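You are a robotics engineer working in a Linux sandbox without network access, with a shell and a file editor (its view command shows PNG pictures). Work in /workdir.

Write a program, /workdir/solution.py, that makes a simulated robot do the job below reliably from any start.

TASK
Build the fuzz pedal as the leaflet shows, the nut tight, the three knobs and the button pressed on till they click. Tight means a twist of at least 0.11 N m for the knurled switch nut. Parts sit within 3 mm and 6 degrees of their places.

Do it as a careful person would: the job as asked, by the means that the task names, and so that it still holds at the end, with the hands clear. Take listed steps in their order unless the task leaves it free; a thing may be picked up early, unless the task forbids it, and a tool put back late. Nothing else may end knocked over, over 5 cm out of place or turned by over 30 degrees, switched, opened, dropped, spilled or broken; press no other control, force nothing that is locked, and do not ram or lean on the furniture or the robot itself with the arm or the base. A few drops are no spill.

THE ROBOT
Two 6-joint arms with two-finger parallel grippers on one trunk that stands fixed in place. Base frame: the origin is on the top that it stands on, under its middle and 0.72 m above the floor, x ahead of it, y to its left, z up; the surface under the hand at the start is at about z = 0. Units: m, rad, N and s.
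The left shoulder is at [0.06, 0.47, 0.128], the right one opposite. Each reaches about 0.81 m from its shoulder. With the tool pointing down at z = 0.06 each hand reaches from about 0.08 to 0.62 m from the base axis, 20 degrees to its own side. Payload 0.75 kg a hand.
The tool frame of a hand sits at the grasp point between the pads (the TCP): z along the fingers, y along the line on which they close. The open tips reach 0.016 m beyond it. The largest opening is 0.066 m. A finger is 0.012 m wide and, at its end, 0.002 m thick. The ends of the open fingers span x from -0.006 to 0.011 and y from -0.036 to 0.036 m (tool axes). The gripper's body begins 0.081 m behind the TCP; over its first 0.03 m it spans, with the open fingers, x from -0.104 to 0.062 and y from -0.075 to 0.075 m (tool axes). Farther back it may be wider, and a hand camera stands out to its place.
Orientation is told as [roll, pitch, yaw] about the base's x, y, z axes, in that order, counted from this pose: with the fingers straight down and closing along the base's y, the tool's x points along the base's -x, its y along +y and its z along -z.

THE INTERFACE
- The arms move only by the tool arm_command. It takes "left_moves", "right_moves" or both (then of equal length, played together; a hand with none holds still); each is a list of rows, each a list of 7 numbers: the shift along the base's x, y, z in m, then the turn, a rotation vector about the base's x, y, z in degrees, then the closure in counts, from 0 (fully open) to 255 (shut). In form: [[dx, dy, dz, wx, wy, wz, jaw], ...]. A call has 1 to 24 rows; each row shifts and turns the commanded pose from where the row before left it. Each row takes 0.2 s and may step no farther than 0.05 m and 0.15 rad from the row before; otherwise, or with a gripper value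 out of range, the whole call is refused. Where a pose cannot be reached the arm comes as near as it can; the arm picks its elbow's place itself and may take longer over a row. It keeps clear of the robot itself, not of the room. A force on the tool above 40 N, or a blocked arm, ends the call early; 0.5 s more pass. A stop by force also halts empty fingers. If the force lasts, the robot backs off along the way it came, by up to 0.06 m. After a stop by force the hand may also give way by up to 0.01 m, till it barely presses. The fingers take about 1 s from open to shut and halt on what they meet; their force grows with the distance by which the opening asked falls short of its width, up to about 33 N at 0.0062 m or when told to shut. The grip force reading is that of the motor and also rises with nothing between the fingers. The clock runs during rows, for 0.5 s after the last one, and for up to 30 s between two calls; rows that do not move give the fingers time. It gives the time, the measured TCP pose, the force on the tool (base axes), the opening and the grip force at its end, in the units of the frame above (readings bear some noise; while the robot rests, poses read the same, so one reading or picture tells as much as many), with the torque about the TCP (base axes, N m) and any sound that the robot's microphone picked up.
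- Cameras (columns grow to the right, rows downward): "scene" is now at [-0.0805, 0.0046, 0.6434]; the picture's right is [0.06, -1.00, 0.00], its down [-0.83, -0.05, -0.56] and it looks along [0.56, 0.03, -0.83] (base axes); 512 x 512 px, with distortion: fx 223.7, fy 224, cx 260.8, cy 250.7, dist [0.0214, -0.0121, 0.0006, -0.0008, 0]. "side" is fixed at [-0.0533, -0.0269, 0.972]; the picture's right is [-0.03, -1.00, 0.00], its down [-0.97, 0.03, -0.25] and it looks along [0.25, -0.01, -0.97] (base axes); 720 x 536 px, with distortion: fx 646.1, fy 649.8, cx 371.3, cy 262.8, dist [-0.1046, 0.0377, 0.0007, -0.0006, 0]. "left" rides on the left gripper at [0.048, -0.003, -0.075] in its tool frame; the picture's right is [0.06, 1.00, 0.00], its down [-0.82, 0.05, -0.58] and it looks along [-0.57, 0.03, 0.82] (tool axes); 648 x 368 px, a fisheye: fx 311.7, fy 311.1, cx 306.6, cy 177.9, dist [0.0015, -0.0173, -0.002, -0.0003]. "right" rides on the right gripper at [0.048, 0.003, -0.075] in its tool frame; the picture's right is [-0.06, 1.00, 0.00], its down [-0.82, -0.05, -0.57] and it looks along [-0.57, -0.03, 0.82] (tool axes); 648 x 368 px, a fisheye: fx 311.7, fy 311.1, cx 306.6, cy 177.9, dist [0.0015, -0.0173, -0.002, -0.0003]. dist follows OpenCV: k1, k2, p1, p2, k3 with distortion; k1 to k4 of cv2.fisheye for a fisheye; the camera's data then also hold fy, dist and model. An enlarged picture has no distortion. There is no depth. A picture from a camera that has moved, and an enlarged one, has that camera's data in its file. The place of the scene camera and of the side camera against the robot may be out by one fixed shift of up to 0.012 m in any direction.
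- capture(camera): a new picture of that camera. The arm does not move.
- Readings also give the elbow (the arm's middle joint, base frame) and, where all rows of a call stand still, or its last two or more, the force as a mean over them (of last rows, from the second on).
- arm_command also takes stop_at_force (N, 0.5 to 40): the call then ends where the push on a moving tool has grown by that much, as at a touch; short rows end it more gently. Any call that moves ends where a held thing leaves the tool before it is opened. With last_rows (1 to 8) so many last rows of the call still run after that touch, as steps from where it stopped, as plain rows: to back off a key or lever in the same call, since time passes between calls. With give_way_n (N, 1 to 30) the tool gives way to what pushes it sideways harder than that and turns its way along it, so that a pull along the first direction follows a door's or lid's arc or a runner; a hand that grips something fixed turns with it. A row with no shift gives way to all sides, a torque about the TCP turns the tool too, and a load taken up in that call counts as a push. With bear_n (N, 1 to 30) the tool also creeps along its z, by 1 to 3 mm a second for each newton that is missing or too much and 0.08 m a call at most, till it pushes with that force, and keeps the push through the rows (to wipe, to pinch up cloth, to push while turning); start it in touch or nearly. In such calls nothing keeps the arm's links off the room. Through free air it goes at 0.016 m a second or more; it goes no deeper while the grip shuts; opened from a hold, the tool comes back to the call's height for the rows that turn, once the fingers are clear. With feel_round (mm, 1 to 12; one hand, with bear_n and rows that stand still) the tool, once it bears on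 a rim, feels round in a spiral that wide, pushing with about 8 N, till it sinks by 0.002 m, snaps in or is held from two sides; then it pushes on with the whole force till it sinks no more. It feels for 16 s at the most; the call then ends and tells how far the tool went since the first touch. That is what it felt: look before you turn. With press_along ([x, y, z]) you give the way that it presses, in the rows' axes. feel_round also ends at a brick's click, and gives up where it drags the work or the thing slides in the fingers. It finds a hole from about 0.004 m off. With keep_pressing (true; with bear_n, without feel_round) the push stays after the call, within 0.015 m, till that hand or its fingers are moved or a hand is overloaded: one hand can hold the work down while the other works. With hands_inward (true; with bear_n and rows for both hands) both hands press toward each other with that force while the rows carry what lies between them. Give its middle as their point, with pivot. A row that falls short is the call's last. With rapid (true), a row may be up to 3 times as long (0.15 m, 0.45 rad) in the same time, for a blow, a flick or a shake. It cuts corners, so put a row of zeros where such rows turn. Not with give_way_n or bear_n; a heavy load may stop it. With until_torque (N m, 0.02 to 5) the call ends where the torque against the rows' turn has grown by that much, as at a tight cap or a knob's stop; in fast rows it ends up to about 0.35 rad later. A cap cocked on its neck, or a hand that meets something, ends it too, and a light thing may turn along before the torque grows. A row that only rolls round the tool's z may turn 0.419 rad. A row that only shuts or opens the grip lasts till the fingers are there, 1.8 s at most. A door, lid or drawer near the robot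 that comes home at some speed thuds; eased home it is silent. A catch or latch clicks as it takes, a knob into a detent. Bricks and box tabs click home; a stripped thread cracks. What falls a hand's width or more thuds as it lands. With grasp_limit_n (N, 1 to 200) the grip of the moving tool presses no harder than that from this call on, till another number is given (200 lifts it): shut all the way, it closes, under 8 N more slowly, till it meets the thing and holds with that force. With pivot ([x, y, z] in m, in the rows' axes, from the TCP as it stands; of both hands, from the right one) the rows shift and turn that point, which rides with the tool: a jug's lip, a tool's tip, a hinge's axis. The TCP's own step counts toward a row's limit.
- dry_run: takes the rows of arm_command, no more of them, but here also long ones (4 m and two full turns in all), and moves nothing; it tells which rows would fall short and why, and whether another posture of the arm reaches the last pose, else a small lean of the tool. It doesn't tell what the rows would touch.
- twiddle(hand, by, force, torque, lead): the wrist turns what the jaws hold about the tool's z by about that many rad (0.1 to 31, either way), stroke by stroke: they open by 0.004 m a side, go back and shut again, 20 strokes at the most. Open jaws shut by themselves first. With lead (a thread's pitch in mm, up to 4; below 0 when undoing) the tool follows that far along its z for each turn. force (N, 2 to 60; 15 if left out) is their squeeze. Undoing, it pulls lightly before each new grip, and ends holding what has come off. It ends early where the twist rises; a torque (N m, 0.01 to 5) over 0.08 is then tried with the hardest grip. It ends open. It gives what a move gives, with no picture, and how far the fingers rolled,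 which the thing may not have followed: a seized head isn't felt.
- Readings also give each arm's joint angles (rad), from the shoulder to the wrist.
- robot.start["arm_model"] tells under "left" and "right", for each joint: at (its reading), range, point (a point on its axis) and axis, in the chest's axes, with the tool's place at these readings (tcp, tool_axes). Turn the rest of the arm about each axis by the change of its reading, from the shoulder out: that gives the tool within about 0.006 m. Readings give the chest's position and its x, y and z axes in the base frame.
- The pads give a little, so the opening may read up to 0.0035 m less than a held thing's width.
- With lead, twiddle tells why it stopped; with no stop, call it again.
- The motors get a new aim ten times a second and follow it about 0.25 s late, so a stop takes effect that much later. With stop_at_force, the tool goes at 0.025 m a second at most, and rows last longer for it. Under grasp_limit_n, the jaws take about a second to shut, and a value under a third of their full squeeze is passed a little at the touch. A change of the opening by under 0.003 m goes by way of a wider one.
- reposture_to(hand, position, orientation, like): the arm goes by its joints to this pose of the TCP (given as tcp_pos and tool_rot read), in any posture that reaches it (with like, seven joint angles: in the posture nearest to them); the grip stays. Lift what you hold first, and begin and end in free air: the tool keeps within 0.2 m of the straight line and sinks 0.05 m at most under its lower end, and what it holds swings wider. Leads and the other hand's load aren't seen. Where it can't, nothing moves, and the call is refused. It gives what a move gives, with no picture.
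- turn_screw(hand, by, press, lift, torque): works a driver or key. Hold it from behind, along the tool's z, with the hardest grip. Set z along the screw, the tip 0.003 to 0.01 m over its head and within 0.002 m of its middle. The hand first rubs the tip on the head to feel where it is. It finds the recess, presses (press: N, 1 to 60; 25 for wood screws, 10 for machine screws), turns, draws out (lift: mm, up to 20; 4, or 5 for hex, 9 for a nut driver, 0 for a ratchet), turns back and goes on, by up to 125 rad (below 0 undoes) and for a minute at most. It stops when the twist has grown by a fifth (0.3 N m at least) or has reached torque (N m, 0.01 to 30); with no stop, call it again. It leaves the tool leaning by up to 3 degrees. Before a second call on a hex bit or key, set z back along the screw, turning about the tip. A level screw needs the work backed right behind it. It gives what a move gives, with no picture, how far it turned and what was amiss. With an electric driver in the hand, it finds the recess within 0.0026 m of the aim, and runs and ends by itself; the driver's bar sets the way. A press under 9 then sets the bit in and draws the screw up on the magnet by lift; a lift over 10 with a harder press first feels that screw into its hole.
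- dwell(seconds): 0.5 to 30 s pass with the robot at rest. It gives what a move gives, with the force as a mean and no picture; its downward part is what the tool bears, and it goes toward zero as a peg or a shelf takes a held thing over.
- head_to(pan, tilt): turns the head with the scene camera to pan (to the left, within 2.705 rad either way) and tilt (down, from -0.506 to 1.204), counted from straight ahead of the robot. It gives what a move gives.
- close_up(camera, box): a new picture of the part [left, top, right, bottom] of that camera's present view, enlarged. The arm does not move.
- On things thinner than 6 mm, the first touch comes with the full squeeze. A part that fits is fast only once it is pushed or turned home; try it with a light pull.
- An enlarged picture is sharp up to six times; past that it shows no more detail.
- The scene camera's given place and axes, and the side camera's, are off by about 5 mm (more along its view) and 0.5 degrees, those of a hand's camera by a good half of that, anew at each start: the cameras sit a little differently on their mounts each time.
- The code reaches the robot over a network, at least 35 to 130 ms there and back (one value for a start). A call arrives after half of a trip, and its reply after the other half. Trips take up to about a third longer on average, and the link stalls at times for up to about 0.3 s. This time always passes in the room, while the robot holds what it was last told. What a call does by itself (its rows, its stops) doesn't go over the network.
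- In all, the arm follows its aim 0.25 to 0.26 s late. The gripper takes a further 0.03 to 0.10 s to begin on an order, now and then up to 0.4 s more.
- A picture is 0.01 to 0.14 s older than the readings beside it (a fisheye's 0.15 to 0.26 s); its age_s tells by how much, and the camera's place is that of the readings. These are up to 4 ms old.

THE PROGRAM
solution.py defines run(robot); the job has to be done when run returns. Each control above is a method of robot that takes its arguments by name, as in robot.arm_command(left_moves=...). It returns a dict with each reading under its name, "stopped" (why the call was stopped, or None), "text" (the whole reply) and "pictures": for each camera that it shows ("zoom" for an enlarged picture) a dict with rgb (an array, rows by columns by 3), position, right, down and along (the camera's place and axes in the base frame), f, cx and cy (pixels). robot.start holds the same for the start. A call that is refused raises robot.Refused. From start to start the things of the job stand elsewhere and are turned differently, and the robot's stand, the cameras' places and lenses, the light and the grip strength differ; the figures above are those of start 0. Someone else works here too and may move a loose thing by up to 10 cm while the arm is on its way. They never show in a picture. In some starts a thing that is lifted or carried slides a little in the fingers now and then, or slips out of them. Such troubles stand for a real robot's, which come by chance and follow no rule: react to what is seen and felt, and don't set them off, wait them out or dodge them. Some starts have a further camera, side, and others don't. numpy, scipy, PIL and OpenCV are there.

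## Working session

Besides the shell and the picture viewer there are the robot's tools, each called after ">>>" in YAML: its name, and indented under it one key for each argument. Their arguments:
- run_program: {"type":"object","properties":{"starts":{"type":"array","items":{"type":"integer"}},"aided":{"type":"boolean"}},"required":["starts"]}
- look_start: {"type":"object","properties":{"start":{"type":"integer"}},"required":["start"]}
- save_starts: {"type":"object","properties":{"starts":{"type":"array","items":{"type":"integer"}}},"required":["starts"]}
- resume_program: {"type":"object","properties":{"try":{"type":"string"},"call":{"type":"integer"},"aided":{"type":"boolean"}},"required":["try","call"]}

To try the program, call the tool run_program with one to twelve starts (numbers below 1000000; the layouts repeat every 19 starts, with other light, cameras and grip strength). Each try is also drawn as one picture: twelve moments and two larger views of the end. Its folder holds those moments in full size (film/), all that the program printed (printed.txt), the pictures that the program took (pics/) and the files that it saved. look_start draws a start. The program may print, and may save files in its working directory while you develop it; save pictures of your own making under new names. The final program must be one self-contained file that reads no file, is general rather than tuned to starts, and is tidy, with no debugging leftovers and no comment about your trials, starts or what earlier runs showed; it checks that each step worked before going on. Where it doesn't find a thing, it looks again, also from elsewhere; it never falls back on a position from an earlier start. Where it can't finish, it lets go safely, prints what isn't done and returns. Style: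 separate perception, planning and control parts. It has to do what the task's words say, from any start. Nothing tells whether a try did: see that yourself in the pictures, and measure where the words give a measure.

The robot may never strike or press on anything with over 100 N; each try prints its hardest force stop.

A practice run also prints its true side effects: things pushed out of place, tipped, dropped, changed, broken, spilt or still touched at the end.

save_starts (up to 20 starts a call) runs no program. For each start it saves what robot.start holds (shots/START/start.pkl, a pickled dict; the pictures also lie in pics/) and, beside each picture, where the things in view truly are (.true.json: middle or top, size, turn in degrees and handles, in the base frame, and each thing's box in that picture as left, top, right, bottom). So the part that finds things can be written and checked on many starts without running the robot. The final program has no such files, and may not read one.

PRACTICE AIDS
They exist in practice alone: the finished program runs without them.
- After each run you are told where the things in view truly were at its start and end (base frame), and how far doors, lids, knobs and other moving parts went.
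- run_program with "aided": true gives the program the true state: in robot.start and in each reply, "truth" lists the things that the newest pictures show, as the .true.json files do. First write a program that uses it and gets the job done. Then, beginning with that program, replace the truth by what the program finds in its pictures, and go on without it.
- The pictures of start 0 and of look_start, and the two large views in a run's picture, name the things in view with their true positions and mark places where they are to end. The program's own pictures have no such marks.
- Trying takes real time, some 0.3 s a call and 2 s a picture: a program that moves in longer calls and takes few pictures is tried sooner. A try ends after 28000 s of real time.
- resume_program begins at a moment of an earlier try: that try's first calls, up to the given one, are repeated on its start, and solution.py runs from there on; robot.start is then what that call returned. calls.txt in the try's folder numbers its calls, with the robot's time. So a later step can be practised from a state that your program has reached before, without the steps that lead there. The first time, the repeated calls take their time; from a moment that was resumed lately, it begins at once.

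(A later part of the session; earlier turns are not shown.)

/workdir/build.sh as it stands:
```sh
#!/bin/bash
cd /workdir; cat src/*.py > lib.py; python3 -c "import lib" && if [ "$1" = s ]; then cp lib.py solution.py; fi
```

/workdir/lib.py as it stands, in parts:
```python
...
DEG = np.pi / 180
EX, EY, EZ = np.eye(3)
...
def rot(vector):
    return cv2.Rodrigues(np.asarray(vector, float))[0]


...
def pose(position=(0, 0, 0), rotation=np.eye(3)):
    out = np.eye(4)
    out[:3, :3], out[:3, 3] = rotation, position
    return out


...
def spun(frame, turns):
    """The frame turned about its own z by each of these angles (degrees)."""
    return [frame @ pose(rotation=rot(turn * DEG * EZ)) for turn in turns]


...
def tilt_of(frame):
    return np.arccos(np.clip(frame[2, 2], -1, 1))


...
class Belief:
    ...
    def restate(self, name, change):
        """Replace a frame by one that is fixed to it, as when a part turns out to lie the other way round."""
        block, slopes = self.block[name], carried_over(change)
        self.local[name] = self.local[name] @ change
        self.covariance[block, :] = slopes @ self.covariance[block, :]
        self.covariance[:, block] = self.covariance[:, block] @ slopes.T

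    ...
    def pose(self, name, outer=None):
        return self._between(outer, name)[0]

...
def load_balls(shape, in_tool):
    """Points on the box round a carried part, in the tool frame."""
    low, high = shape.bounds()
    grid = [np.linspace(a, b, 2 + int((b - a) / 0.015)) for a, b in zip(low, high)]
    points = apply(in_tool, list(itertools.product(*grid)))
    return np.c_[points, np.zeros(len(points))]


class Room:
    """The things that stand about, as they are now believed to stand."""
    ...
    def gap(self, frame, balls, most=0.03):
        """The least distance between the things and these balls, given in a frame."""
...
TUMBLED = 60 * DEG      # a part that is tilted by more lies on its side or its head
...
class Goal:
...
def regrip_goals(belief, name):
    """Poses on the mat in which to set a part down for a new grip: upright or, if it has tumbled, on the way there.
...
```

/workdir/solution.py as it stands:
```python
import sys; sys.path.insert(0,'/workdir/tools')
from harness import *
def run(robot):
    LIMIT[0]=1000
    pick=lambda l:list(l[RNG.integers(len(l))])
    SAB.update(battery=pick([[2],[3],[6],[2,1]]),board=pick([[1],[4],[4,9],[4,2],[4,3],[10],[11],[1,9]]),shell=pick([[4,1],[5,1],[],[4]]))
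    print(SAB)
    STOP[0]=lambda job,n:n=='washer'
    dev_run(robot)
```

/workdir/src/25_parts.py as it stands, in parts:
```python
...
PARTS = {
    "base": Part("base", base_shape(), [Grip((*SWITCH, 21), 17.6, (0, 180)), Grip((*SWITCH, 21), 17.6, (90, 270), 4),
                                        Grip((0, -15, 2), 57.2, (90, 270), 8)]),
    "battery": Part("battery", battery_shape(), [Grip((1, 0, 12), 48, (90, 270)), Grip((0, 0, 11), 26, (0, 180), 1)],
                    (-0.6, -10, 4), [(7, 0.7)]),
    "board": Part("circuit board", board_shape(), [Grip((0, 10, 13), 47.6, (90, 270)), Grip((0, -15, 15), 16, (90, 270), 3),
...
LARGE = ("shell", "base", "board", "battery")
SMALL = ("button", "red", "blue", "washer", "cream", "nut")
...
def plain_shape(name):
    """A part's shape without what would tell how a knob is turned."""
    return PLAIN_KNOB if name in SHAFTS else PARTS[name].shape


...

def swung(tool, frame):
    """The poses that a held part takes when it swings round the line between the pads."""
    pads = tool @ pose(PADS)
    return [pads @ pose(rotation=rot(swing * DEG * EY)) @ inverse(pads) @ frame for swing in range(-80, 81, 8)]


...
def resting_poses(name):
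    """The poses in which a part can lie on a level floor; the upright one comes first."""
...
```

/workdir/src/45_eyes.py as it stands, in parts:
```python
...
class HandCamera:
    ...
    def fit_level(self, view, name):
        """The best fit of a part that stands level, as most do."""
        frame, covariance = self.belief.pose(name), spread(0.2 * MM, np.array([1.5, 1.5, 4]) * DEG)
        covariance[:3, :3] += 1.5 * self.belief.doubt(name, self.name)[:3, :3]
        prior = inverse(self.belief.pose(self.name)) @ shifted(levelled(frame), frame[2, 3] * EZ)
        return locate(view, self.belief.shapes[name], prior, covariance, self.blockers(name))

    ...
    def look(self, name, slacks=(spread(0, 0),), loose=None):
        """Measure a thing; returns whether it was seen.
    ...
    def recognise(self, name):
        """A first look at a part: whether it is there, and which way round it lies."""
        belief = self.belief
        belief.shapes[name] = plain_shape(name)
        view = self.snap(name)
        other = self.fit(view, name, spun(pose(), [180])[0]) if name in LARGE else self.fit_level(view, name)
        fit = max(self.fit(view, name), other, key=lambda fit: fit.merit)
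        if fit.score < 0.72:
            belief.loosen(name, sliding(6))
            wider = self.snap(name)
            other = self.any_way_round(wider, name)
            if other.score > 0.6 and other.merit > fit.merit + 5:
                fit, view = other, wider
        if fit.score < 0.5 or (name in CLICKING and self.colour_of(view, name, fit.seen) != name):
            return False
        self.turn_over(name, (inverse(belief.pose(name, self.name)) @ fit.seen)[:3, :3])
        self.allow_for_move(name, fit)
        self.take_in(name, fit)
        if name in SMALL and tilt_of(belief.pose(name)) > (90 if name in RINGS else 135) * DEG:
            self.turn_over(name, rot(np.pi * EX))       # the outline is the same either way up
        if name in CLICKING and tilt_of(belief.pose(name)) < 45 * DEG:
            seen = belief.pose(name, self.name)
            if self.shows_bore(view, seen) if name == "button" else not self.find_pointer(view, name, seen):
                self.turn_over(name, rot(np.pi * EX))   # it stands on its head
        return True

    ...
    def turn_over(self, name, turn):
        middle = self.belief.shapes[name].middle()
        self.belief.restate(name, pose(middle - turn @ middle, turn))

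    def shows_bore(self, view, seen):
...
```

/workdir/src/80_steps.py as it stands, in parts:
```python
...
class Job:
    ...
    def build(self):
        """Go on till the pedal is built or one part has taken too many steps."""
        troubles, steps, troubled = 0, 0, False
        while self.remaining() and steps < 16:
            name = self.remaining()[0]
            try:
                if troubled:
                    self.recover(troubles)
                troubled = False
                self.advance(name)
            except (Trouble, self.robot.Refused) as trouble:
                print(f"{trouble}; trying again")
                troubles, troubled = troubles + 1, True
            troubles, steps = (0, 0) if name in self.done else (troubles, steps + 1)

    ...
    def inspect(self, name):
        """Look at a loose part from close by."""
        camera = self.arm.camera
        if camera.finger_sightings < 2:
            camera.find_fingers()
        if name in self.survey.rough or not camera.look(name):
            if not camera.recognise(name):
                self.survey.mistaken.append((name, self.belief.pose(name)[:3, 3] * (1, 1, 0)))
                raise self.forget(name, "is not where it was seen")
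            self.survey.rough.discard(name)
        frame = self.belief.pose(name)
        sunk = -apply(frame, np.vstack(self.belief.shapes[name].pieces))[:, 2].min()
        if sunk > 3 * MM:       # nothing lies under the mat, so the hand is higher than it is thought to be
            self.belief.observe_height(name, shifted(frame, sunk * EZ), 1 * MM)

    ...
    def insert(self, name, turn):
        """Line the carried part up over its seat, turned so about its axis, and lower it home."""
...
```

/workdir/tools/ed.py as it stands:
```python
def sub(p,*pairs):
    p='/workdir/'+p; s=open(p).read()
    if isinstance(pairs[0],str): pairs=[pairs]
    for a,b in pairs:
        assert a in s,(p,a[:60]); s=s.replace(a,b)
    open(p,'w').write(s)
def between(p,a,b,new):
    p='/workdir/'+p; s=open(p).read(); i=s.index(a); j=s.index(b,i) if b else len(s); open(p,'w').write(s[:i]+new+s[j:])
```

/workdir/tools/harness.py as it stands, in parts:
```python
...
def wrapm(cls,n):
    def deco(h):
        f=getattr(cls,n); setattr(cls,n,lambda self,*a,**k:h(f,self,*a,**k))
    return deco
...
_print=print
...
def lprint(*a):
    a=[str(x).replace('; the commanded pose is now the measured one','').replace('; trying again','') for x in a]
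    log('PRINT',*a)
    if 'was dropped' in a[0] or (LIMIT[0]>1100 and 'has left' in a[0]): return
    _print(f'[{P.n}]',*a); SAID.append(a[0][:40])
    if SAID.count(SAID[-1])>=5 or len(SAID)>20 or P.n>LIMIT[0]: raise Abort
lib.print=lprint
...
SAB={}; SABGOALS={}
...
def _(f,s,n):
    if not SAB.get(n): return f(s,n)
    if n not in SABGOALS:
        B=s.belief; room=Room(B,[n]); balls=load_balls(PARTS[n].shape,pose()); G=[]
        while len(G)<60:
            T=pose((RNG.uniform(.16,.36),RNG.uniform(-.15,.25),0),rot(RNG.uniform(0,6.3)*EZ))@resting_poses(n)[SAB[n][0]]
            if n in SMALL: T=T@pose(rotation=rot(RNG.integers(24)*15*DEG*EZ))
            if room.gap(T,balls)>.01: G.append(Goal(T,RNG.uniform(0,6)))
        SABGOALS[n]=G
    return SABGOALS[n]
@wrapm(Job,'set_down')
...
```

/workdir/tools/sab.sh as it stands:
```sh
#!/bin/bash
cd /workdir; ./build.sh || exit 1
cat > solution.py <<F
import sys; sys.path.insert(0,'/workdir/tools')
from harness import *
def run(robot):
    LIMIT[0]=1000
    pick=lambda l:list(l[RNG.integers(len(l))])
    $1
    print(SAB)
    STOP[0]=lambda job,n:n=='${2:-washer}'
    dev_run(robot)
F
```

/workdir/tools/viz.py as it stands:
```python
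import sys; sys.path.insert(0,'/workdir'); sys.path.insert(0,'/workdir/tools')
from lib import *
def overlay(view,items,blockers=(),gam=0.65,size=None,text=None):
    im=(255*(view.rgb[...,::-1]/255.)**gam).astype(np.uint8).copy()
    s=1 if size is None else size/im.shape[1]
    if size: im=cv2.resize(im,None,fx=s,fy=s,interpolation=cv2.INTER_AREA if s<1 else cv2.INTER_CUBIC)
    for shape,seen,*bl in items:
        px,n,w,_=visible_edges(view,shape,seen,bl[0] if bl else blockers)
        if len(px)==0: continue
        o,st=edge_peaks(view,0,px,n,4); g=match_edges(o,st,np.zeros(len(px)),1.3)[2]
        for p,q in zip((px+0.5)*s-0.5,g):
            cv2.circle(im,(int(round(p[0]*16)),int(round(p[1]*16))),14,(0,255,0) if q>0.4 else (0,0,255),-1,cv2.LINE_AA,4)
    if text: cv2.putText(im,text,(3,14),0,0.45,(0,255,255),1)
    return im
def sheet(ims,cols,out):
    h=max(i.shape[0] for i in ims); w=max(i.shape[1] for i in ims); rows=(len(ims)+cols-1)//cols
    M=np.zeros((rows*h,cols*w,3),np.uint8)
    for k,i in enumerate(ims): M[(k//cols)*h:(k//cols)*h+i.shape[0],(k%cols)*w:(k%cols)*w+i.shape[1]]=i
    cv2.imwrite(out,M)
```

View /workdir/v/m.png

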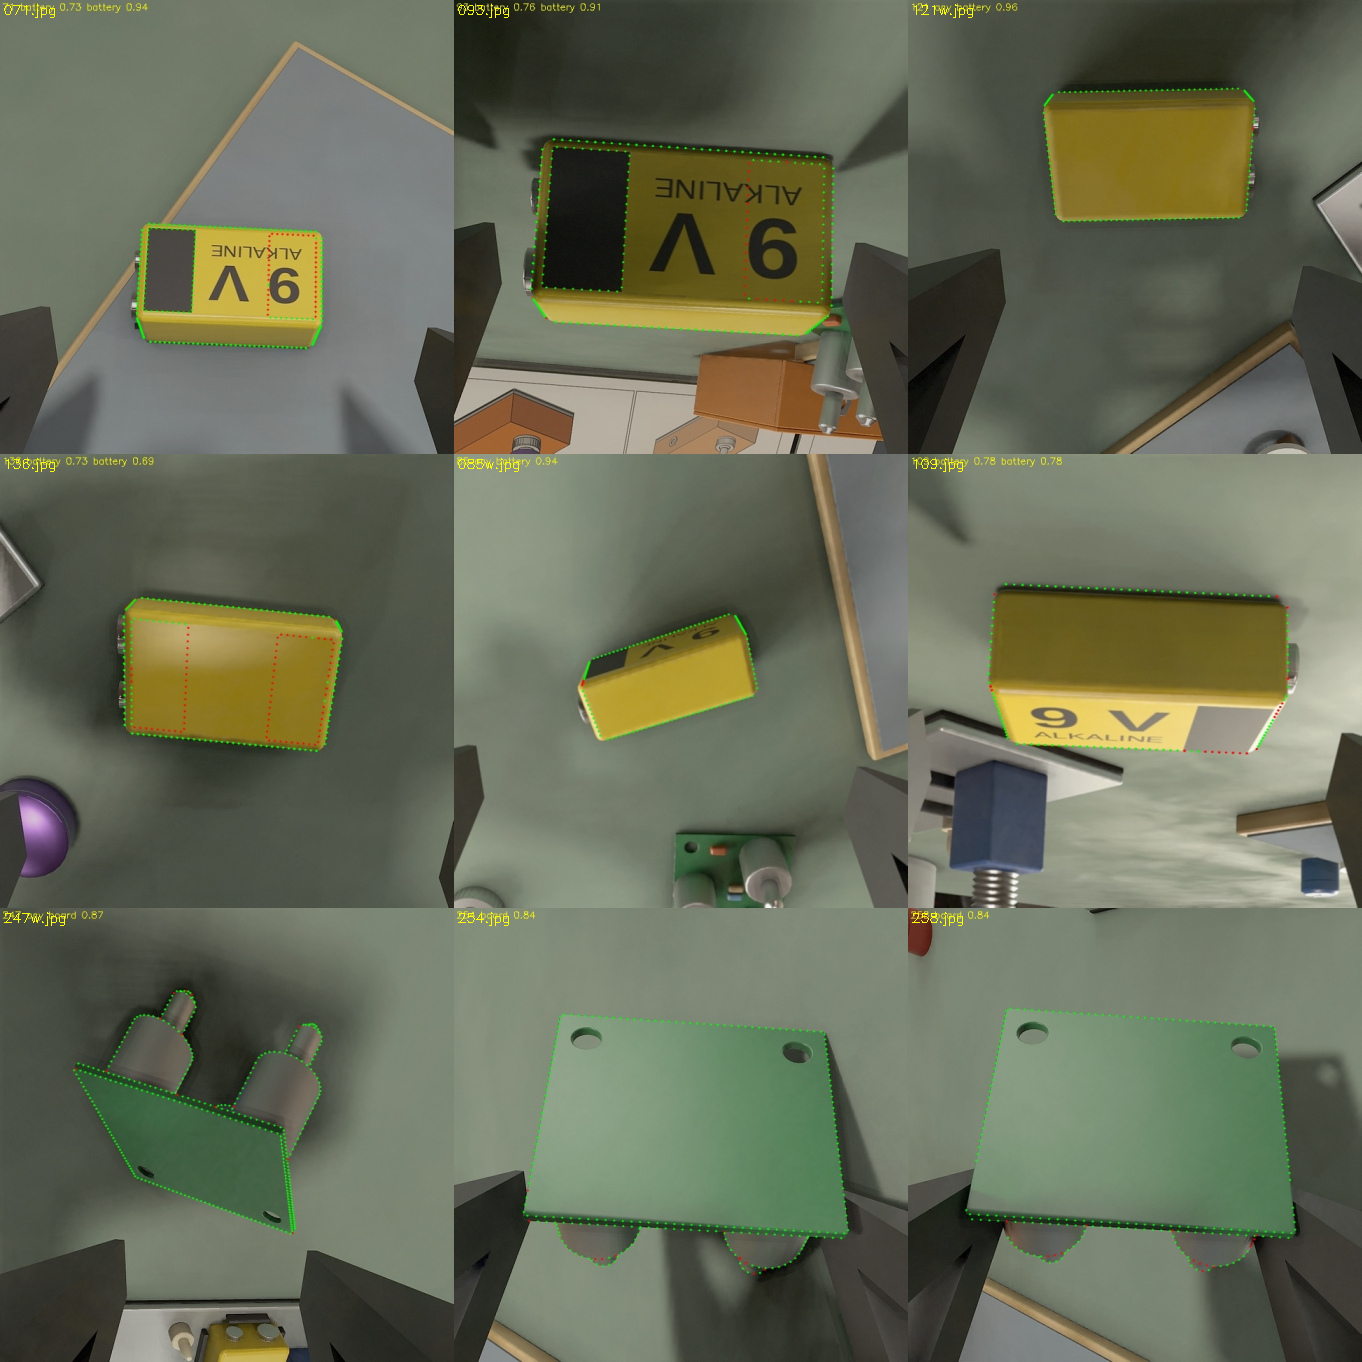

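```bash
cd /workdir; python3 - <<'E'
import sys; sys.path.insert(0,'tools')
from ed import *
sub('src/45_eyes.py',('''        other = self.fit(view, name, spun(pose(), [180])[0]) if name in LARGE else self.fit_level(view, name)
        fit = max(self.fit(view, name), other, key=lambda fit: fit.merit)
''','''        others = [self.fit(view, name, change) for change in look_alikes(name)] or [self.fit_level(view, name)]
        fit, other = self.fit(view, name), max(others, key=lambda fit: fit.merit)
        if other.merit > fit.merit + 4 * (name in LARGE):
            fit = other
'''),('''        middle = self.belief.shapes[name].middle()
        self.belief.restate(name, pose(middle - turn @ middle, turn))
''','''        self.belief.restate(name, about_middle(name, turn))
'''))
sub('src/25_parts.py','def swung(','''def about_middle(name, turn):
    middle = plain_shape(name).middle()
    return pose(middle - turn @ middle, turn)


def look_alikes(name):
    """The half turns after which a large part has much the same outline."""
    axes = (EZ, EX, EY) if name in ("battery", "shell") else (EZ,) if name in LARGE else ()
    return [about_middle(name, rot(np.pi * axis)) for axis in axes]


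def swung(''')
sub('src/80_steps.py',('''        if name in self.survey.rough or not camera.look(name):
''','''        unsure = name in self.survey.rough or (name in LARGE and tilt_of(self.belief.pose(name)) > TUMBLED)
        if unsure or not camera.look(name):
'''),('steps < 16','steps < 20'))
between('tools/harness.py',"    if n not in SABGOALS:","    return SABGOALS[n]",'''    if SAB[n][0]==0: return regrip_goals(s.belief,n)
    if n not in SABGOALS:
        B=s.belief; room=Room(B,[n]); balls=load_balls(PARTS[n].shape,pose()); G=[]
        while len(G)<150:
            T=pose((RNG.uniform(.16,.36),RNG.uniform(-.15,.25),0),rot(RNG.uniform(0,6.3)*EZ))@resting_poses(n)[SAB[n][0]]
            if n in SMALL: T=T@pose(rotation=rot(RNG.integers(24)*15*DEG*EZ))
            if room.gap(T,balls)>.01: G.append(Goal(T,RNG.uniform(0,6)))
        SABGOALS[n]=G
''')
open('tools/harness.py','a').write('''
@wrapm(Job,'plan_grasp')
def _(f,s,n,c):
    g=f(s,n,c)
    if g is None and SAB.get(n): _print('no sabotage',n,SAB.pop(n)); SABGOALS.pop(n,None); g=f(s,n,c)
    return g
''')
E
grep -n "out of reach" runs/049_start59/log.txt | head -3 | cut -c1-420; grep -n "grasp battery" runs/049_start59/log.txt | head -5;  W=200 tools/lg.sh 049_start59 68 79 | cut -c1-220; sed -n 1,91p src/50_kinematics.py
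```

```text
97:[79] t=129  l 5 [ 1.9 -8.8 -2.9]  p [245.7 420.4  41.2] F [7.6, 4.9, -1.8] Tz -0.25 w 61.9 0.0  left hand out of reach, approached as far as the arm can: row 2 (row 2: the arm would meet the robot's body; short by 0.003 m and 0.017 rad)
98:[79] !! trouble Trouble('the left hand was out of reach')
99:[79] PRINT the left hand was out of reach
88:[74]    grasp battery None 0.4s
94:[76]    grasp battery ('left', 'cost 20.9 open 62 z in part', array([ 0.  ,  0.71, -0.71]), 'cam side', array([-0.1,  0.7])) 0.7s
108:[91]    grasp battery ('left', 'cost 12.1 open 62 z in part', array([ 0.  ,  0.71, -0.71]), 'cam side', array([ 0.1, -0.7])) 0.7s
111:[93]    grasp battery ('left', 'cost 14.0 open 62 z in part', array([ 0.  ,  0.71, -0.71]), 'cam side', array([ 0.1, -0.7])) 0.4s
123:[106]    grasp battery ('left', 'cost 17.0 open 62 z in part', array([ 0.  ,  0.71, -0.71]), 'cam side', array([ 0.1, -0.7])) 0.4s
[68] fit base 0.32 108 chi 1290 f574 innov [-4. -0.7 -2.6 0.7 0.8 -179.9] sd [2.2 2.7 2.4 5. 5. 5.] 0.4s
[68] fit base 0.78 272 chi 4 f574 innov [-3.9 -0.1 -2.9 -0. 0.1 0.1] sd [2.2 2.7 2.4 5. 5. 5.] 0.4s
[68] << recognise True
[68] == set base goal 0 believed 1 true 0
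[68] == step base t=100
[68] >> prepare_base
[69] t=107 r 18 [12.4 35.7 33.8] p [171.6 -7.4 119.5] F [-3.2, -14.2, -2.3] Tz 0.07 w 24.5 0.1 
[70] fit base 0.65 215 chi 6 f1099 innov [1. 3.2 1.8 -0.4 -0.3 0.2] sd [2.2 2.2 1.4 0.5 0.4 0.4] 0.2s
[71] t=113 r 17 [107.3 -443.1 75.9] p [278.2 -447.4 194.] F [-3.7, -0.4, -4.7] Tz 0.0 w 24.5 0.2 
[72] t=117 l 17 [-101.8 -426.8 -77.2] p [176.7 16.6 120.1] F [-2.4, 12.2, -0.8] Tz -0.08 w 66.1 0.0 
[73] fit left 0.96 134 chi 0 f511 innov [-0. 0.1 -0.1 0.1 0.1 0.1] sd [0. 0.1 0.1 0.2 0.2 0.1] 0.1s
[74] fit base 0.76 258 chi 2 f1017 innov [2.2 1.2 -0.6 0.1 -0.2 0.2] sd [2.2 2.5 1.9 0.5 0.7 0.5] 0.2s
[74] == step battery t=117
[74] >> pick battery
[74] grasp battery None 0.4s
[75] t=123 l 15 [80.3 379.5 -13.1] p [257.8 386.1 114.8] F [8.7, -4.2, 0.8] Tz 0.05 w 66.1 0.0 
[75] >> recognise battery
[76] fit battery 0.65 104 chi 1932 f838 innov [1.8 1.4 -14.2 -4.4 -22.2 -178.3] sd [8.3 8.1 4.4 8. 8. 4.1] 0.2s
[76] fit battery 0.95 154 chi 2 f838 innov [4.8 1.3 -5.4 -1. -1.1 -1.] sd [8.3 8.1 4.4 8. 8. 4.1] 0.1s
[76] << recognise True
[76] grasp battery ('left', 'cost 20.9 open 62 z in part', array([0. , 0.71, -0.71]), 'cam side', array([-0.1, 0.7])) 0.7s
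[77] t=127 l 13 [-13. 34.6 -74.2] p [244.8 423.2 42.4] F [1.5, -0.4, 5.6] Tz -0.15 w 61.9 0.0 
[78] fit battery 0.78 105 chi 10 f975 innov [-1. 2.6 2.3 -0.6 1. 0.1] sd [2.9 2.5 1.5 0.6 0.8 0.6] 0.2s
[79] t=129 l 5 [1.9 -8.8 -2.9] p [245.7 420.4 41.2] F [7.6, 4.9, -1.8] Tz -0.25 w 61.9 0.0 left hand out of reach, approached as far as the arm can: row 2 (row 2: the arm would meet the robot's body; 
[79] !! trouble Trouble('the left hand was out of reach')
[79] PRINT the left hand was out of reach
[79] >> recover
# ======================================================================================
# Planning: kinematics
# ======================================================================================

DOWN = np.diag([-1.0, 1.0, -1.0])


def read_pose(readings, hand):
    turn = Rotation.from_euler("xyz", readings[hand + "_tool_rot"]).as_matrix()
    return pose(readings[hand + "_tcp_pos"], turn @ DOWN)


class Chain:
    """The six joints of one arm, from the model that the robot gives of itself."""

    def __init__(self, start, hand):
        model = start["arm_model"][hand]
        self.used = [k for k, axis in enumerate(model["axis"]) if np.any(axis)]
        chest = pose(start["chest position"], np.array(start["chest axes"]).T)
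        self.zero = np.array(model["at"])[self.used]
        self.low, self.high = np.array(model["range"])[self.used].T
        self.points = apply(chest, np.array(model["point"])[self.used])
        self.axes = unit(np.array(model["axis"])[self.used]) @ chest[:3, :3].T
        left, _, right = np.linalg.svd(np.array(model["tool_axes"]).T)
        self.tool = chest @ pose(model["tcp"], left @ right)

    def links(self, angles):
        """The tool's pose, and a point on each joint's axis with that axis."""
        turn, shift = np.eye(3), np.zeros(3)
        points, axes = np.zeros((6, 3)), np.zeros((6, 3))
        for k, change in enumerate(angles - self.zero):
            points[k], axes[k] = turn @ self.points[k] + shift, turn @ self.axes[k]
            turn = turn @ rot(self.axes[k] * change)
            shift = points[k] - turn @ self.points[k]
        return pose(shift, turn) @ self.tool, points, axes

    def forward(self, angles):
        return self.links(angles)[0]

    def jacobian(self, angles):
        """The tool's pose, and its step (in its own axes) for a turn of each joint."""
        tool, points, axes = self.links(angles)
        return tool, np.c_[np.cross(axes, tool[:3, 3] - points) @ tool[:3, :3], axes @ tool[:3, :3]].T

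    def solve(self, target, near):
        """Joint angles that reach the pose, found from a posture nearby; None if there are none."""
        angles = np.array(near, float)
        for _ in range(20):
            tool, slopes = self.jacobian(angles)
            error = offset(tool, target)
            if np.abs(error).max() < 2e-5:
                return angles
            step = np.linalg.solve(slopes.T @ slopes + 1e-7 * np.eye(6), slopes.T @ error)
            angles += step * min(1.0, 0.5 / np.abs(step).max())
        return None

    def posture(self, target, near=None):
        """Joint angles for the pose with the elbow up and bent and every joint well in range, or None."""
        wrist = target[:3, 3] - 0.2 * target[:3, 2] - self.points[1]
        if np.linalg.norm(wrist) > 0.59:
            return None
        fresh = near is None
        if fresh:
            near = np.array([self.axes[0, 2] * np.arctan2(wrist[1], wrist[0]), 0.2, 1.6, 0.0, 1.3, 0.0])
            tool, slopes = self.jacobian(near)
            near[5] = np.sign(slopes[5, 5]) * yaw_of(inverse(tool) @ target)
        angles = self.solve(target, near)
        if angles is None:
            return None
        if fresh:
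            angles[5] = wrap(angles[5])
        return angles if self.is_easy(angles, 0.12) else None

    def is_easy(self, angles, spare=0.0):
        """Whether the joints are off their stops and elbow and wrist are bent, with this much to spare."""
        from_stops = np.minimum(angles - self.low, self.high - angles).min()
        return min(from_stops - 0.03, angles[2] - 0.43, angles[4] - 0.13) > spare

    def line(self, start, end, spacing=0.02):
        """Postures that take the tool straight from one to the other, the last joint turning evenly."""
        first, last = (self.forward(np.r_[angles[:5], 0]) for angles in (start, end))
        count = 1 + int(max(np.linalg.norm(last[:3, 3] - first[:3, 3]) / spacing, np.abs(end - start).max() / 0.25))
        postures, near = [], np.r_[start[:5], 0]
        for share in np.arange(1, count + 1) / count:
            near = self.solve(blend(first, last, share), near)
            if near is None or np.any((near < self.low) | (near > self.high)):
                return None
            postures.append(near + (0, 0, 0, 0, 0, start[5] + share * (end[5] - start[5])))
        return postures
```

```bash
cd /workdir; tools/sab.sh "SAB.update(battery=pick([[0,2],[0,3],[0,6],[0,2,1]]),board=pick([[0,1],[0,4],[0,4,9],[0,4,2],[0,10],[0,11],[0,1,9]]),shell=pick([[0,4,1],[0,5,1],[0,4]])); LIMIT[0]=1100"; sed -i 's/len(SAID)>20/len(SAID)>26/' tools/harness.py
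```

```text
(no output)
```

>>> run_program:
  starts: [57,59,61,62,64,66,68,71]
  aided: true

```text
start 57: the program ran to its end; ended at 580 s after 365 calls; force stops 0; side effects: none; picture: runs/050_start57/film.png
truly, at the start (base frame, m): pedal base middle [0.178, -0.026, 0.029], turned 70.0 degrees; block battery middle [0.26, 0.122, 0.014], turned -4.0 degrees; circuit board middle [0.121, 0.114, 0.022], turned 174.0 degrees; pedal shell middle [0.087, 0.259, 0.02], turned -113.0 degrees; nylon washer middle [0.16, -0.12, 0.017], turned -90.0 degrees; knurled switch nut middle [0.361, -0.065, 0.004], turned 97.0 degrees; footswitch button middle [0.076, 0.042, 0.006], turned 155.0 degrees; blue pedal knob middle [0.132, -0.16, 0.016], turned 103.0 degrees; red pedal knob middle [0.102, -0.262, 0.008], turned -121.0 degrees; cream pedal knob middle [0.358, 0.025, 0.008], turned -82.0 degrees; boom microphone middle [0.38, -0.17, 0.287], turned 90.0 degrees; pedal leaflet middle [0.504, -0.02, 0.133], turned -90.0 degrees; case board middle [0.205, 0.23, 0.008], turned -90.0 degrees; knob board middle [0.19, -0.175, 0.008], turned -90.0 degrees; pickup leaflet middle [0.504, 0.405, 0.133], turned -90.0 degrees
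truly, at the end (base frame, m): pedal base middle [0.179, -0.023, 0.029], turned 70.0 degrees; block battery middle [0.19, -0.026, 0.014], turned 71.0 degrees; circuit board middle [0.151, -0.013, 0.028], turned 71.0 degrees; pedal shell middle [0.179, -0.023, 0.019], turned 71.0 degrees; nylon washer middle [0.16, -0.12, 0.017], turned -90.0 degrees; knurled switch nut middle [0.361, -0.065, 0.004], turned 97.0 degrees; footswitch button middle [0.076, 0.042, 0.006], turned 155.0 degrees; blue pedal knob middle [0.132, -0.16, 0.016], turned 103.0 degrees; red pedal knob middle [0.102, -0.262, 0.008], turned -121.0 degrees; cream pedal knob middle [0.358, 0.025, 0.008], turned -82.0 degrees; knob board middle [0.19, -0.175, 0.008], turned -90.0 degrees; case board middle [0.207, 0.227, 0.008], turned -90.0 degrees; pickup leaflet middle [0.504, 0.405, 0.133], turned -90.0 degrees; pedal leaflet middle [0.504, -0.02, 0.133], turned -90.0 degrees; boom microphone middle [0.38, -0.17, 0.287], turned 90.0 degrees
{'battery': [0, 2], 'board': [0, 1, 9], 'shell': [0, 4]}
[56] set battery goal 0 believed 1 true 0
[56] the left hand was stopped in row 18 (left hand): the held thing left the tool
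[57] the battery has left the fingers
[92] set battery goal 90 believed 89 true 90
[92] the battery was TUMBLED
[110] the battery does not lie as it seemed to
[145] the battery does not lie as it seemed to
[183] set battery goal 20 believed 0 true 0
[258] set board goal 0 believed 1 true 0
no sabotage board [1, 9]
[317] set shell goal 0 believed 0 true 0
no sabotage shell [4]
dev abort
calls 365 t 579 real 1120

start 59: the program ran to its end; ended at 1163 s after 730 calls; force stops 0; side effects: none; picture: runs/050_start59/film.png
truly, at the start (base frame, m): pedal base middle [0.136, -0.02, 0.029], turned -128.0 degrees; block battery middle [0.248, 0.39, 0.009], turned -175.0 degrees; circuit board middle [0.315, 0.193, 0.021], turned 90.0 degrees; pedal shell middle [0.178, 0.084, 0.014], turned 86.0 degrees; nylon washer middle [0.16, -0.12, 0.017], turned -90.0 degrees; knurled switch nut middle [0.322, 0.084, 0.004], turned -161.0 degrees; footswitch button middle [0.264, -0.07, 0.006], turned -157.0 degrees; blue pedal knob middle [0.253, -0.235, 0.016], turned 148.0 degrees; red pedal knob middle [0.233, 0.012, 0.008], turned 76.0 degrees; cream pedal knob middle [0.145, -0.29, 0.008], turned 95.0 degrees; boom microphone middle [0.38, -0.17, 0.287], turned 90.0 degrees; pedal leaflet middle [0.504, -0.02, 0.133], turned -90.0 degrees; case board middle [0.205, 0.23, 0.008], turned -90.0 degrees; knob board middle [0.19, -0.175, 0.008], turned -90.0 degrees; pickup leaflet middle [0.504, 0.405, 0.133], turned -90.0 degrees
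truly, at the end (base frame, m): pedal base middle [0.161, 0.041, 0.029], turned -179.0 degrees; block battery middle [0.162, 0.05, 0.014], turned -179.0 degrees; circuit board middle [0.162, 0.011, 0.028], turned -179.0 degrees; pedal shell middle [0.161, 0.041, 0.019], turned -179.0 degrees; nylon washer middle [0.16, -0.12, 0.017], turned -90.0 degrees; knurled switch nut middle [0.322, 0.084, 0.004], turned -161.0 degrees; footswitch button middle [0.264, -0.07, 0.006], turned -157.0 degrees; blue pedal knob middle [0.253, -0.235, 0.016], turned 148.0 degrees; red pedal knob middle [0.233, 0.012, 0.008], turned 76.0 degrees; cream pedal knob middle [0.145, -0.29, 0.008], turned 95.0 degrees; case board middle [0.205, 0.23, 0.008], turned -90.0 degrees; knob board middle [0.19, -0.175, 0.008], turned -90.0 degrees; boom microphone middle [0.38, -0.17, 0.287], turned 90.0 degrees; pedal leaflet middle [0.504, -0.02, 0.133], turned -90.0 degrees
{'battery': [0, 6], 'board': [0, 4, 2], 'shell': [0, 4]}
[69] set base goal 0 believed 0 true 0
[99] set battery goal 0 believed 0 true 0
no sabotage battery [6]
[269] the battery does not go on
[284] set battery goal 0 believed 1 true 0
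[355] set board goal 0 believed 0 true 0
[382] set board goal 90 believed 91 true 90
[411] set board goal 126 believed 126 true 126
[411] the circuit board was TUMBLED
[454] set board goal 90 believed 90 true 90
[489] set board goal 20 believed 0 true 0
[535] set shell goal 0 believed 6 true 0
[535] the left hand was stopped in row 8 (left hand): the held thing left the tool
[536] the shell has left the fingers
[575] set shell goal 90 believed 90 true 90
[575] the shell was TUMBLED
[597] the shell does not lie as it seemed to
[652] set base goal 0 believed 0 true 0
[687] set shell goal 20 believed 179 true 0
dev abort
calls 730 t 1162 real 2039

start 61: the program ran to its end; ended at 1210 s after 1011 calls; force stops 0; side effects: none; picture: runs/050_start61/film.png
truly, at the start (base frame, m): pedal base middle [0.218, 0.029, 0.029], turned -70.0 degrees; block battery middle [0.22, 0.138, 0.014], turned 16.0 degrees; circuit board middle [0.379, 0.333, 0.025], turned -140.0 degrees; pedal shell middle [0.422, 0.018, 0.014], turned -148.0 degrees; nylon washer middle [0.26, -0.12, 0.017], turned -90.0 degrees; knurled switch nut middle [0.229, -0.182, 0.012], turned 142.0 degrees; footswitch button middle [0.232, -0.308, 0.006], turned -144.0 degrees; blue pedal knob middle [0.207, -0.058, 0.008], turned -53.0 degrees; red pedal knob middle [0.48, -0.282, 0.008], turned -13.0 degrees; cream pedal knob middle [0.418, -0.236, 0.008], turned 72.0 degrees; boom microphone middle [0.48, -0.17, 0.287], turned 90.0 degrees; knob board middle [0.29, -0.175, 0.008], turned -90.0 degrees; case board middle [0.323, 0.234, 0.008], turned -92.0 degrees; pedal leaflet middle [0.604, -0.02, 0.133], turned -90.0 degrees; pickup leaflet middle [0.604, 0.405, 0.133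], turned -90.0 degrees
truly, at the end (base frame, m): pedal base middle [0.227, 0.007, 0.029], turned -118.0 degrees; block battery middle [0.217, 0.011, 0.014], turned -118.0 degrees; circuit board middle [0.254, -0.007, 0.028], turned -118.0 degrees; pedal shell middle [0.228, 0.007, 0.019], turned -118.0 degrees; nylon washer middle [0.26, -0.12, 0.017], turned -90.0 degrees; knurled switch nut middle [0.229, -0.182, 0.012], turned 142.0 degrees; footswitch button middle [0.232, -0.308, 0.006], turned -144.0 degrees; blue pedal knob middle [0.209, -0.06, 0.008], turned -53.0 degrees; red pedal knob middle [0.48, -0.282, 0.008], turned -13.0 degrees; cream pedal knob middle [0.418, -0.236, 0.008], turned 72.0 degrees; knob board middle [0.29, -0.175, 0.008], turned -90.0 degrees; case board middle [0.323, 0.234, 0.008], turned -92.0 degrees; boom microphone middle [0.48, -0.17, 0.287], turned 90.0 degrees; pedal leaflet middle [0.604, -0.02, 0.133], turned -90.0 degrees
{'battery': [0, 2, 1], 'board': [0, 1, 9], 'shell': [0, 4, 1]}
[64] set base goal 0 believed 1 true 0
[97] set battery goal 0 believed 1 true 0
[123] set battery goal 90 believed 90 true 90
no sabotage battery [1]
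[148] set battery goal 20 believed 0 true 0
[360] the battery does not go on
[376] set battery goal 0 believed 0 true 0
[579] the battery does not go on
[595] set battery goal 0 believed 0 true 0
[727] the battery does not sit right; taking it up again
[791] set board goal 0 believed 0 true 0
no sabotage board [1, 9]
[851] set shell goal 0 believed 0 true 0
[878] set shell goal 90 believed 90 true 90
[902] set shell goal 180 believed 180 true 180
[902] the shell was TUMBLED
[941] set shell goal 90 believed 90 true 90
[968] set shell goal 20 believed 0 true 0
dev abort
calls 1011 t 1210 real 2227

start 62: the program ran to its end; ended at 685 s after 443 calls; force stops 0; side effects: none; picture: runs/050_start62/film.png
truly, at the start (base frame, m): pedal base middle [0.158, 0.067, 0.029], turned 103.0 degrees; block battery middle [0.158, 0.26, 0.015], turned -31.0 degrees; circuit board middle [0.306, 0.436, 0.017], turned 84.0 degrees; pedal shell middle [0.355, 0.174, 0.014], turned -51.0 degrees; nylon washer middle [0.21, -0.07, 0.017], turned -90.0 degrees; knurled switch nut middle [0.237, -0.308, 0.004], turned 110.0 degrees; footswitch button middle [0.38, -0.112, 0.006], turned 159.0 degrees; blue pedal knob middle [0.281, -0.253, 0.008], turned 70.0 degrees; red pedal knob middle [0.154, -0.118, 0.008], turned 124.0 degrees; cream pedal knob middle [0.249, -0.045, 0.016], turned -81.0 degrees; boom microphone middle [0.43, -0.12, 0.287], turned 90.0 degrees; knob board middle [0.24, -0.125, 0.008], turned -90.0 degrees; pedal leaflet middle [0.554, 0.03, 0.133], turned -90.0 degrees; case board middle [0.252, 0.302, 0.008], turned -85.0 degrees; pickup leaflet middle [0.554, 0.455, 0.133], turned -90.0 degrees
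truly, at the end (base frame, m): pedal base middle [0.178, 0.025, 0.029], turned 91.0 degrees; block battery middle [0.188, 0.025, 0.014], turned 90.0 degrees; circuit board middle [0.149, 0.025, 0.028], turned 91.0 degrees; pedal shell middle [0.179, 0.025, 0.019], turned 90.0 degrees; nylon washer middle [0.21, -0.07, 0.017], turned -90.0 degrees; knurled switch nut middle [0.237, -0.308, 0.004], turned 110.0 degrees; footswitch button middle [0.38, -0.112, 0.006], turned 159.0 degrees; blue pedal knob middle [0.281, -0.253, 0.008], turned 70.0 degrees; red pedal knob middle [0.154, -0.118, 0.008], turned 124.0 degrees; cream pedal knob middle [0.249, -0.045, 0.016], turned -81.0 degrees; knob board middle [0.24, -0.125, 0.008], turned -90.0 degrees; case board middle [0.252, 0.302, 0.008], turned -85.0 degrees; pedal leaflet middle [0.556, 0.03, 0.133], turned -91.0 degrees; boom microphone middle [0.43, -0.12, 0.287], turned 90.0 degrees
{'battery': [0, 6], 'board': [0, 10], 'shell': [0, 5, 1]}
[63] set base goal 0 believed 0 true 0
[92] set battery goal 0 believed 0 true 0
no sabotage battery [6]
[150] set board goal 0 believed 0 true 0
[174] set board goal 92 believed 92 true 92
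[174] the circuit board was TUMBLED
[222] set board goal 20 believed 0 true 0
[279] set shell goal 0 believed 0 true 0
[302] set shell goal 90 believed 90 true 90
[325] set shell goal 180 believed 180 true 180
[325] the shell was TUMBLED
[361] set shell goal 90 believed 90 true 90
[395] set shell goal 20 believed 1 true 0
dev abort
calls 443 t 685 real 1268

start 64: the program ran to its end; ended at 818 s after 513 calls; force stops 0; side effects: none; picture: runs/050_start64/film.png
truly, at the start (base frame, m): pedal base middle [0.178, 0.052, 0.029], turned 90.0 degrees; block battery middle [0.088, 0.135, 0.009], turned -50.0 degrees; circuit board middle [0.408, 0.085, 0.017], turned -43.0 degrees; pedal shell middle [0.386, 0.374, 0.022], turned 46.0 degrees; nylon washer middle [0.26, -0.07, 0.017], turned -90.0 degrees; knurled switch nut middle [0.348, 0.004, 0.004], turned -123.0 degrees; footswitch button middle [0.363, -0.078, 0.011], turned 101.0 degrees; blue pedal knob middle [0.202, -0.136, 0.008], turned 125.0 degrees; red pedal knob middle [0.212, 0.119, 0.008], turned -166.0 degrees; cream pedal knob middle [0.297, -0.262, 0.008], turned 99.0 degrees; boom microphone middle [0.48, -0.12, 0.287], turned 90.0 degrees; knob board middle [0.29, -0.125, 0.008], turned -90.0 degrees; case board middle [0.345, 0.278, 0.008], turned -110.0 degrees; pedal leaflet middle [0.604, 0.03, 0.133], turned -90.0 degrees; pickup leaflet middle [0.604, 0.455, 0.133], turned -90.0 degrees
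truly, at the end (base frame, m): pedal base middle [0.172, 0.003, 0.029], turned 179.0 degrees; block battery middle [0.171, 0.013, 0.014], turned 179.0 degrees; circuit board middle [0.172, -0.028, 0.028], turned 179.0 degrees; pedal shell middle [0.171, 0.002, 0.019], turned 179.0 degrees; nylon washer middle [0.26, -0.07, 0.017], turned -90.0 degrees; knurled switch nut middle [0.348, 0.004, 0.004], turned -123.0 degrees; footswitch button middle [0.363, -0.078, 0.011], turned 101.0 degrees; blue pedal knob middle [0.202, -0.136, 0.008], turned 125.0 degrees; red pedal knob middle [0.212, 0.119, 0.008], turned -166.0 degrees; cream pedal knob middle [0.297, -0.262, 0.008], turned 99.0 degrees; knob board middle [0.29, -0.125, 0.008], turned -90.0 degrees; case board middle [0.345, 0.278, 0.008], turned -110.0 degrees; pickup leaflet middle [0.604, 0.455, 0.133], turned -90.0 degrees; boom microphone middle [0.48, -0.12, 0.287], turned 90.0 degrees; pedal leaflet middle [0.604, 0.03, 0.133], turned -90.0 degrees
{'battery': [0, 3], 'board': [0, 10], 'shell': [0, 4, 1]}
[68] set battery goal 0 believed 1 true 0
[96] set battery goal 90 believed 90 true 90
[96] the battery was TUMBLED
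[117] the battery does not lie as it seemed to
[153] set base goal 0 believed 1 true 0
[185] set battery goal 20 believed 0 true 0
[243] set board goal 0 believed 1 true 0
no sabotage board [10]
[333] set shell goal 0 believed 0 true 0
[365] set shell goal 90 believed 90 true 90
[391] set shell goal 180 believed 180 true 180
[391] the shell was TUMBLED
[432] set shell goal 90 believed 90 true 90
[465] set shell goal 20 believed 0 true 0
dev abort
calls 513 t 817 real 1384

start 66: the program ran to its end; ended at 501 s after 326 calls; force stops 0; side effects: none; picture: runs/050_start66/film.png
truly, at the start (base frame, m): pedal base middle [0.268, 0.052, 0.029], turned -17.0 degrees; block battery middle [0.299, 0.275, 0.017], turned 43.0 degrees; circuit board middle [0.427, 0.071, 0.017], turned -94.0 degrees; pedal shell middle [0.429, 0.225, 0.019], turned -34.0 degrees; nylon washer middle [0.26, -0.07, 0.017], turned -90.0 degrees; knurled switch nut middle [0.42, -0.097, 0.004], turned -111.0 degrees; footswitch button middle [0.406, -0.011, 0.006], turned 7.0 degrees; blue pedal knob middle [0.361, -0.257, 0.008], turned 50.0 degrees; red pedal knob middle [0.207, -0.053, 0.008], turned -19.0 degrees; cream pedal knob middle [0.231, -0.275, 0.008], turned -159.0 degrees; boom microphone middle [0.48, -0.12, 0.287], turned 90.0 degrees; knob board middle [0.29, -0.125, 0.008], turned -90.0 degrees; case board middle [0.325, 0.276, 0.008], turned -124.0 degrees; pedal leaflet middle [0.604, 0.03, 0.133], turned -90.0 degrees; pickup leaflet middle [0.604, 0.455, 0.133], turned -90.0 degrees
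truly, at the end (base frame, m): pedal base middle [0.183, 0.026, 0.029], turned 91.0 degrees; block battery middle [0.192, 0.027, 0.014], turned 91.0 degrees; circuit board middle [0.152, 0.025, 0.028], turned 91.0 degrees; pedal shell middle [0.183, 0.026, 0.019], turned 91.0 degrees; nylon washer middle [0.261, -0.069, 0.017], turned -90.0 degrees; knurled switch nut middle [0.42, -0.097, 0.004], turned -111.0 degrees; footswitch button middle [0.406, -0.011, 0.006], turned 7.0 degrees; blue pedal knob middle [0.361, -0.257, 0.008], turned 50.0 degrees; red pedal knob middle [0.207, -0.053, 0.008], turned -19.0 degrees; cream pedal knob middle [0.231, -0.275, 0.008], turned -159.0 degrees; knob board middle [0.291, -0.124, 0.008], turned -90.0 degrees; case board middle [0.325, 0.276, 0.008], turned -124.0 degrees; boom microphone middle [0.48, -0.12, 0.287], turned 90.0 degrees; pedal leaflet middle [0.604, 0.03, 0.133], turned -90.0 degrees
{'battery': [0, 3], 'board': [0, 1], 'shell': [0, 4, 1]}
[62] set base goal 0 believed 0 true 0
[92] set battery goal 0 believed 1 true 0
[119] set battery goal 90 believed 90 true 90
[119] the battery was TUMBLED
[164] set battery goal 20 believed 1 true 0
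[224] set board goal 0 believed 0 true 0
no sabotage board [1]
[284] set shell goal 0 believed 0 true 0
no sabotage shell [4, 1]
dev abort
calls 326 t 500 real 947

start 68: the program ran to its end; ended at 772 s after 440 calls; force stops 0; side effects: none; picture: runs/050_start68/film.png
truly, at the start (base frame, m): pedal base middle [0.383, -0.111, 0.029], turned -92.0 degrees; block battery middle [0.371, -0.009, 0.009], turned -164.0 degrees; circuit board middle [0.216, 0.059, 0.017], turned -46.0 degrees; pedal shell middle [0.263, 0.38, 0.02], turned -86.0 degrees; nylon washer middle [0.21, -0.12, 0.017], turned -90.0 degrees; knurled switch nut middle [0.191, -0.312, 0.004], turned 54.0 degrees; footswitch button middle [0.185, -0.269, 0.01], turned -3.0 degrees; blue pedal knob middle [0.114, 0.045, 0.008], turned -180.0 degrees; red pedal knob middle [0.386, -0.276, 0.008], turned 155.0 degrees; cream pedal knob middle [0.374, -0.203, 0.008], turned -161.0 degrees; boom microphone middle [0.43, -0.17, 0.287], turned 90.0 degrees; knob board middle [0.24, -0.175, 0.008], turned -90.0 degrees; pedal leaflet middle [0.554, -0.02, 0.133], turned -90.0 degrees; case board middle [0.251, 0.259, 0.008], turned -97.0 degrees
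truly, at the end (base frame, m): pedal base middle [0.242, -0.016, 0.029], turned -59.0 degrees; block battery middle [0.233, -0.022, 0.014], turned -59.0 degrees; circuit board middle [0.267, -0.001, 0.028], turned -59.0 degrees; pedal shell middle [0.34, -0.03, 0.056], turned 45.0 degrees; nylon washer middle [0.21, -0.12, 0.017], turned -90.0 degrees; knurled switch nut middle [0.191, -0.312, 0.004], turned 54.0 degrees; footswitch button middle [0.185, -0.269, 0.01], turned -3.0 degrees; blue pedal knob middle [0.114, 0.045, 0.008], turned -180.0 degrees; red pedal knob middle [0.386, -0.276, 0.008], turned 155.0 degrees; cream pedal knob middle [0.374, -0.203, 0.008], turned -161.0 degrees; boom microphone middle [0.43, -0.17, 0.287], turned 90.0 degrees; knob board middle [0.24, -0.175, 0.008], turned -90.0 degrees
{'battery': [0, 6], 'board': [0, 4, 9], 'shell': [0, 5, 1]}
[62] set base goal 0 believed 0 true 0
[91] set battery goal 0 believed 0 true 0
no sabotage battery [6]
[157] set board goal 0 believed 1 true 0
[184] set board goal 90 believed 90 true 90
no sabotage board [9]
[208] set board goal 20 believed 0 true 0
[268] set shell goal 0 believed 0 true 0
[295] set shell goal 90 believed 90 true 90
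no sabotage shell [1]
[299] the shell does not lie as it seemed to
[315] the shell is not where it was seen
[333] the shell is not where it was seen
[352] the base is not where it was seen
[417] the base is not where it was seen
[430] the left hand was out of reach
[432] the left hand cannot reach
[434] the left hand cannot reach
[436] the left hand cannot reach
[438] the left hand cannot reach
[440] the left hand cannot reach
dev abort
calls 440 t 772 real 1345

start 71: the program ran to its end; ended at 880 s after 526 calls; force stops 0; side effects: none; picture: runs/050_start71/film.png
truly, at the start (base frame, m): pedal base middle [0.14, 0.016, 0.029], turned 93.0 degrees; block battery middle [0.35, 0.147, 0.009], turned -118.0 degrees; circuit board middle [0.325, -0.066, 0.017], turned -62.0 degrees; pedal shell middle [0.132, 0.202, 0.022], turned -23.0 degrees; nylon washer middle [0.15, -0.12, 0.017], turned -86.0 degrees; knurled switch nut middle [0.292, -0.214, 0.004], turned 29.0 degrees; footswitch button middle [0.141, -0.191, 0.014], turned 42.0 degrees; blue pedal knob middle [0.086, -0.053, 0.008], turned -82.0 degrees; red pedal knob middle [0.223, 0.099, 0.008], turned 120.0 degrees; cream pedal knob middle [0.114, -0.288, 0.008], turned 163.0 degrees; boom microphone middle [0.38, -0.17, 0.287], turned 90.0 degrees; pedal leaflet middle [0.504, -0.02, 0.133], turned -90.0 degrees; case board middle [0.205, 0.23, 0.008], turned -90.0 degrees; knob board middle [0.184, -0.173, 0.008], turned -86.0 degrees; pickup leaflet middle [0.504, 0.405, 0.133], turned -90.0 degrees
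truly, at the end (base frame, m): pedal base middle [0.198, -0.002, 0.029], turned 120.0 degrees; block battery middle [0.206, 0.003, 0.014], turned 120.0 degrees; circuit board middle [0.172, -0.018, 0.028], turned 120.0 degrees; pedal shell middle [0.197, -0.003, 0.019], turned 120.0 degrees; nylon washer middle [0.15, -0.12, 0.017], turned -86.0 degrees; knurled switch nut middle [0.292, -0.214, 0.004], turned 29.0 degrees; footswitch button middle [0.141, -0.191, 0.014], turned 42.0 degrees; blue pedal knob middle [0.086, -0.053, 0.008], turned -82.0 degrees; red pedal knob middle [0.223, 0.099, 0.008], turned 120.0 degrees; cream pedal knob middle [0.114, -0.288, 0.008], turned 163.0 degrees; knob board middle [0.184, -0.173, 0.008], turned -86.0 degrees; case board middle [0.205, 0.23, 0.008], turned -90.0 degrees; pedal leaflet middle [0.504, -0.02, 0.133], turned -90.0 degrees; boom microphone middle [0.38, -0.17, 0.287], turned 90.0 degrees
{'battery': [0, 3], 'board': [0, 4, 9], 'shell': [0, 4, 1]}
[61] set base goal 0 believed 0 true 0
[91] set battery goal 0 believed 1 true 0
[118] set battery goal 90 believed 91 true 90
[118] the battery was TUMBLED
[158] set battery goal 20 believed 179 true 180
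[189] set battery goal 90 believed 89 true 90
[219] set battery goal 20 believed 0 true 0
[287] set board goal 0 believed 0 true 0
[318] set board goal 90 believed 90 true 90
[351] set board goal 180 believed 180 true 180
[351] the circuit board was TUMBLED
[392] set board goal 90 believed 90 true 90
[424] set board goal 20 believed 0 true 0
[480] set shell goal 0 believed 0 true 0
no sabotage shell [4, 1]
dev abort
calls 526 t 880 real 1487
```

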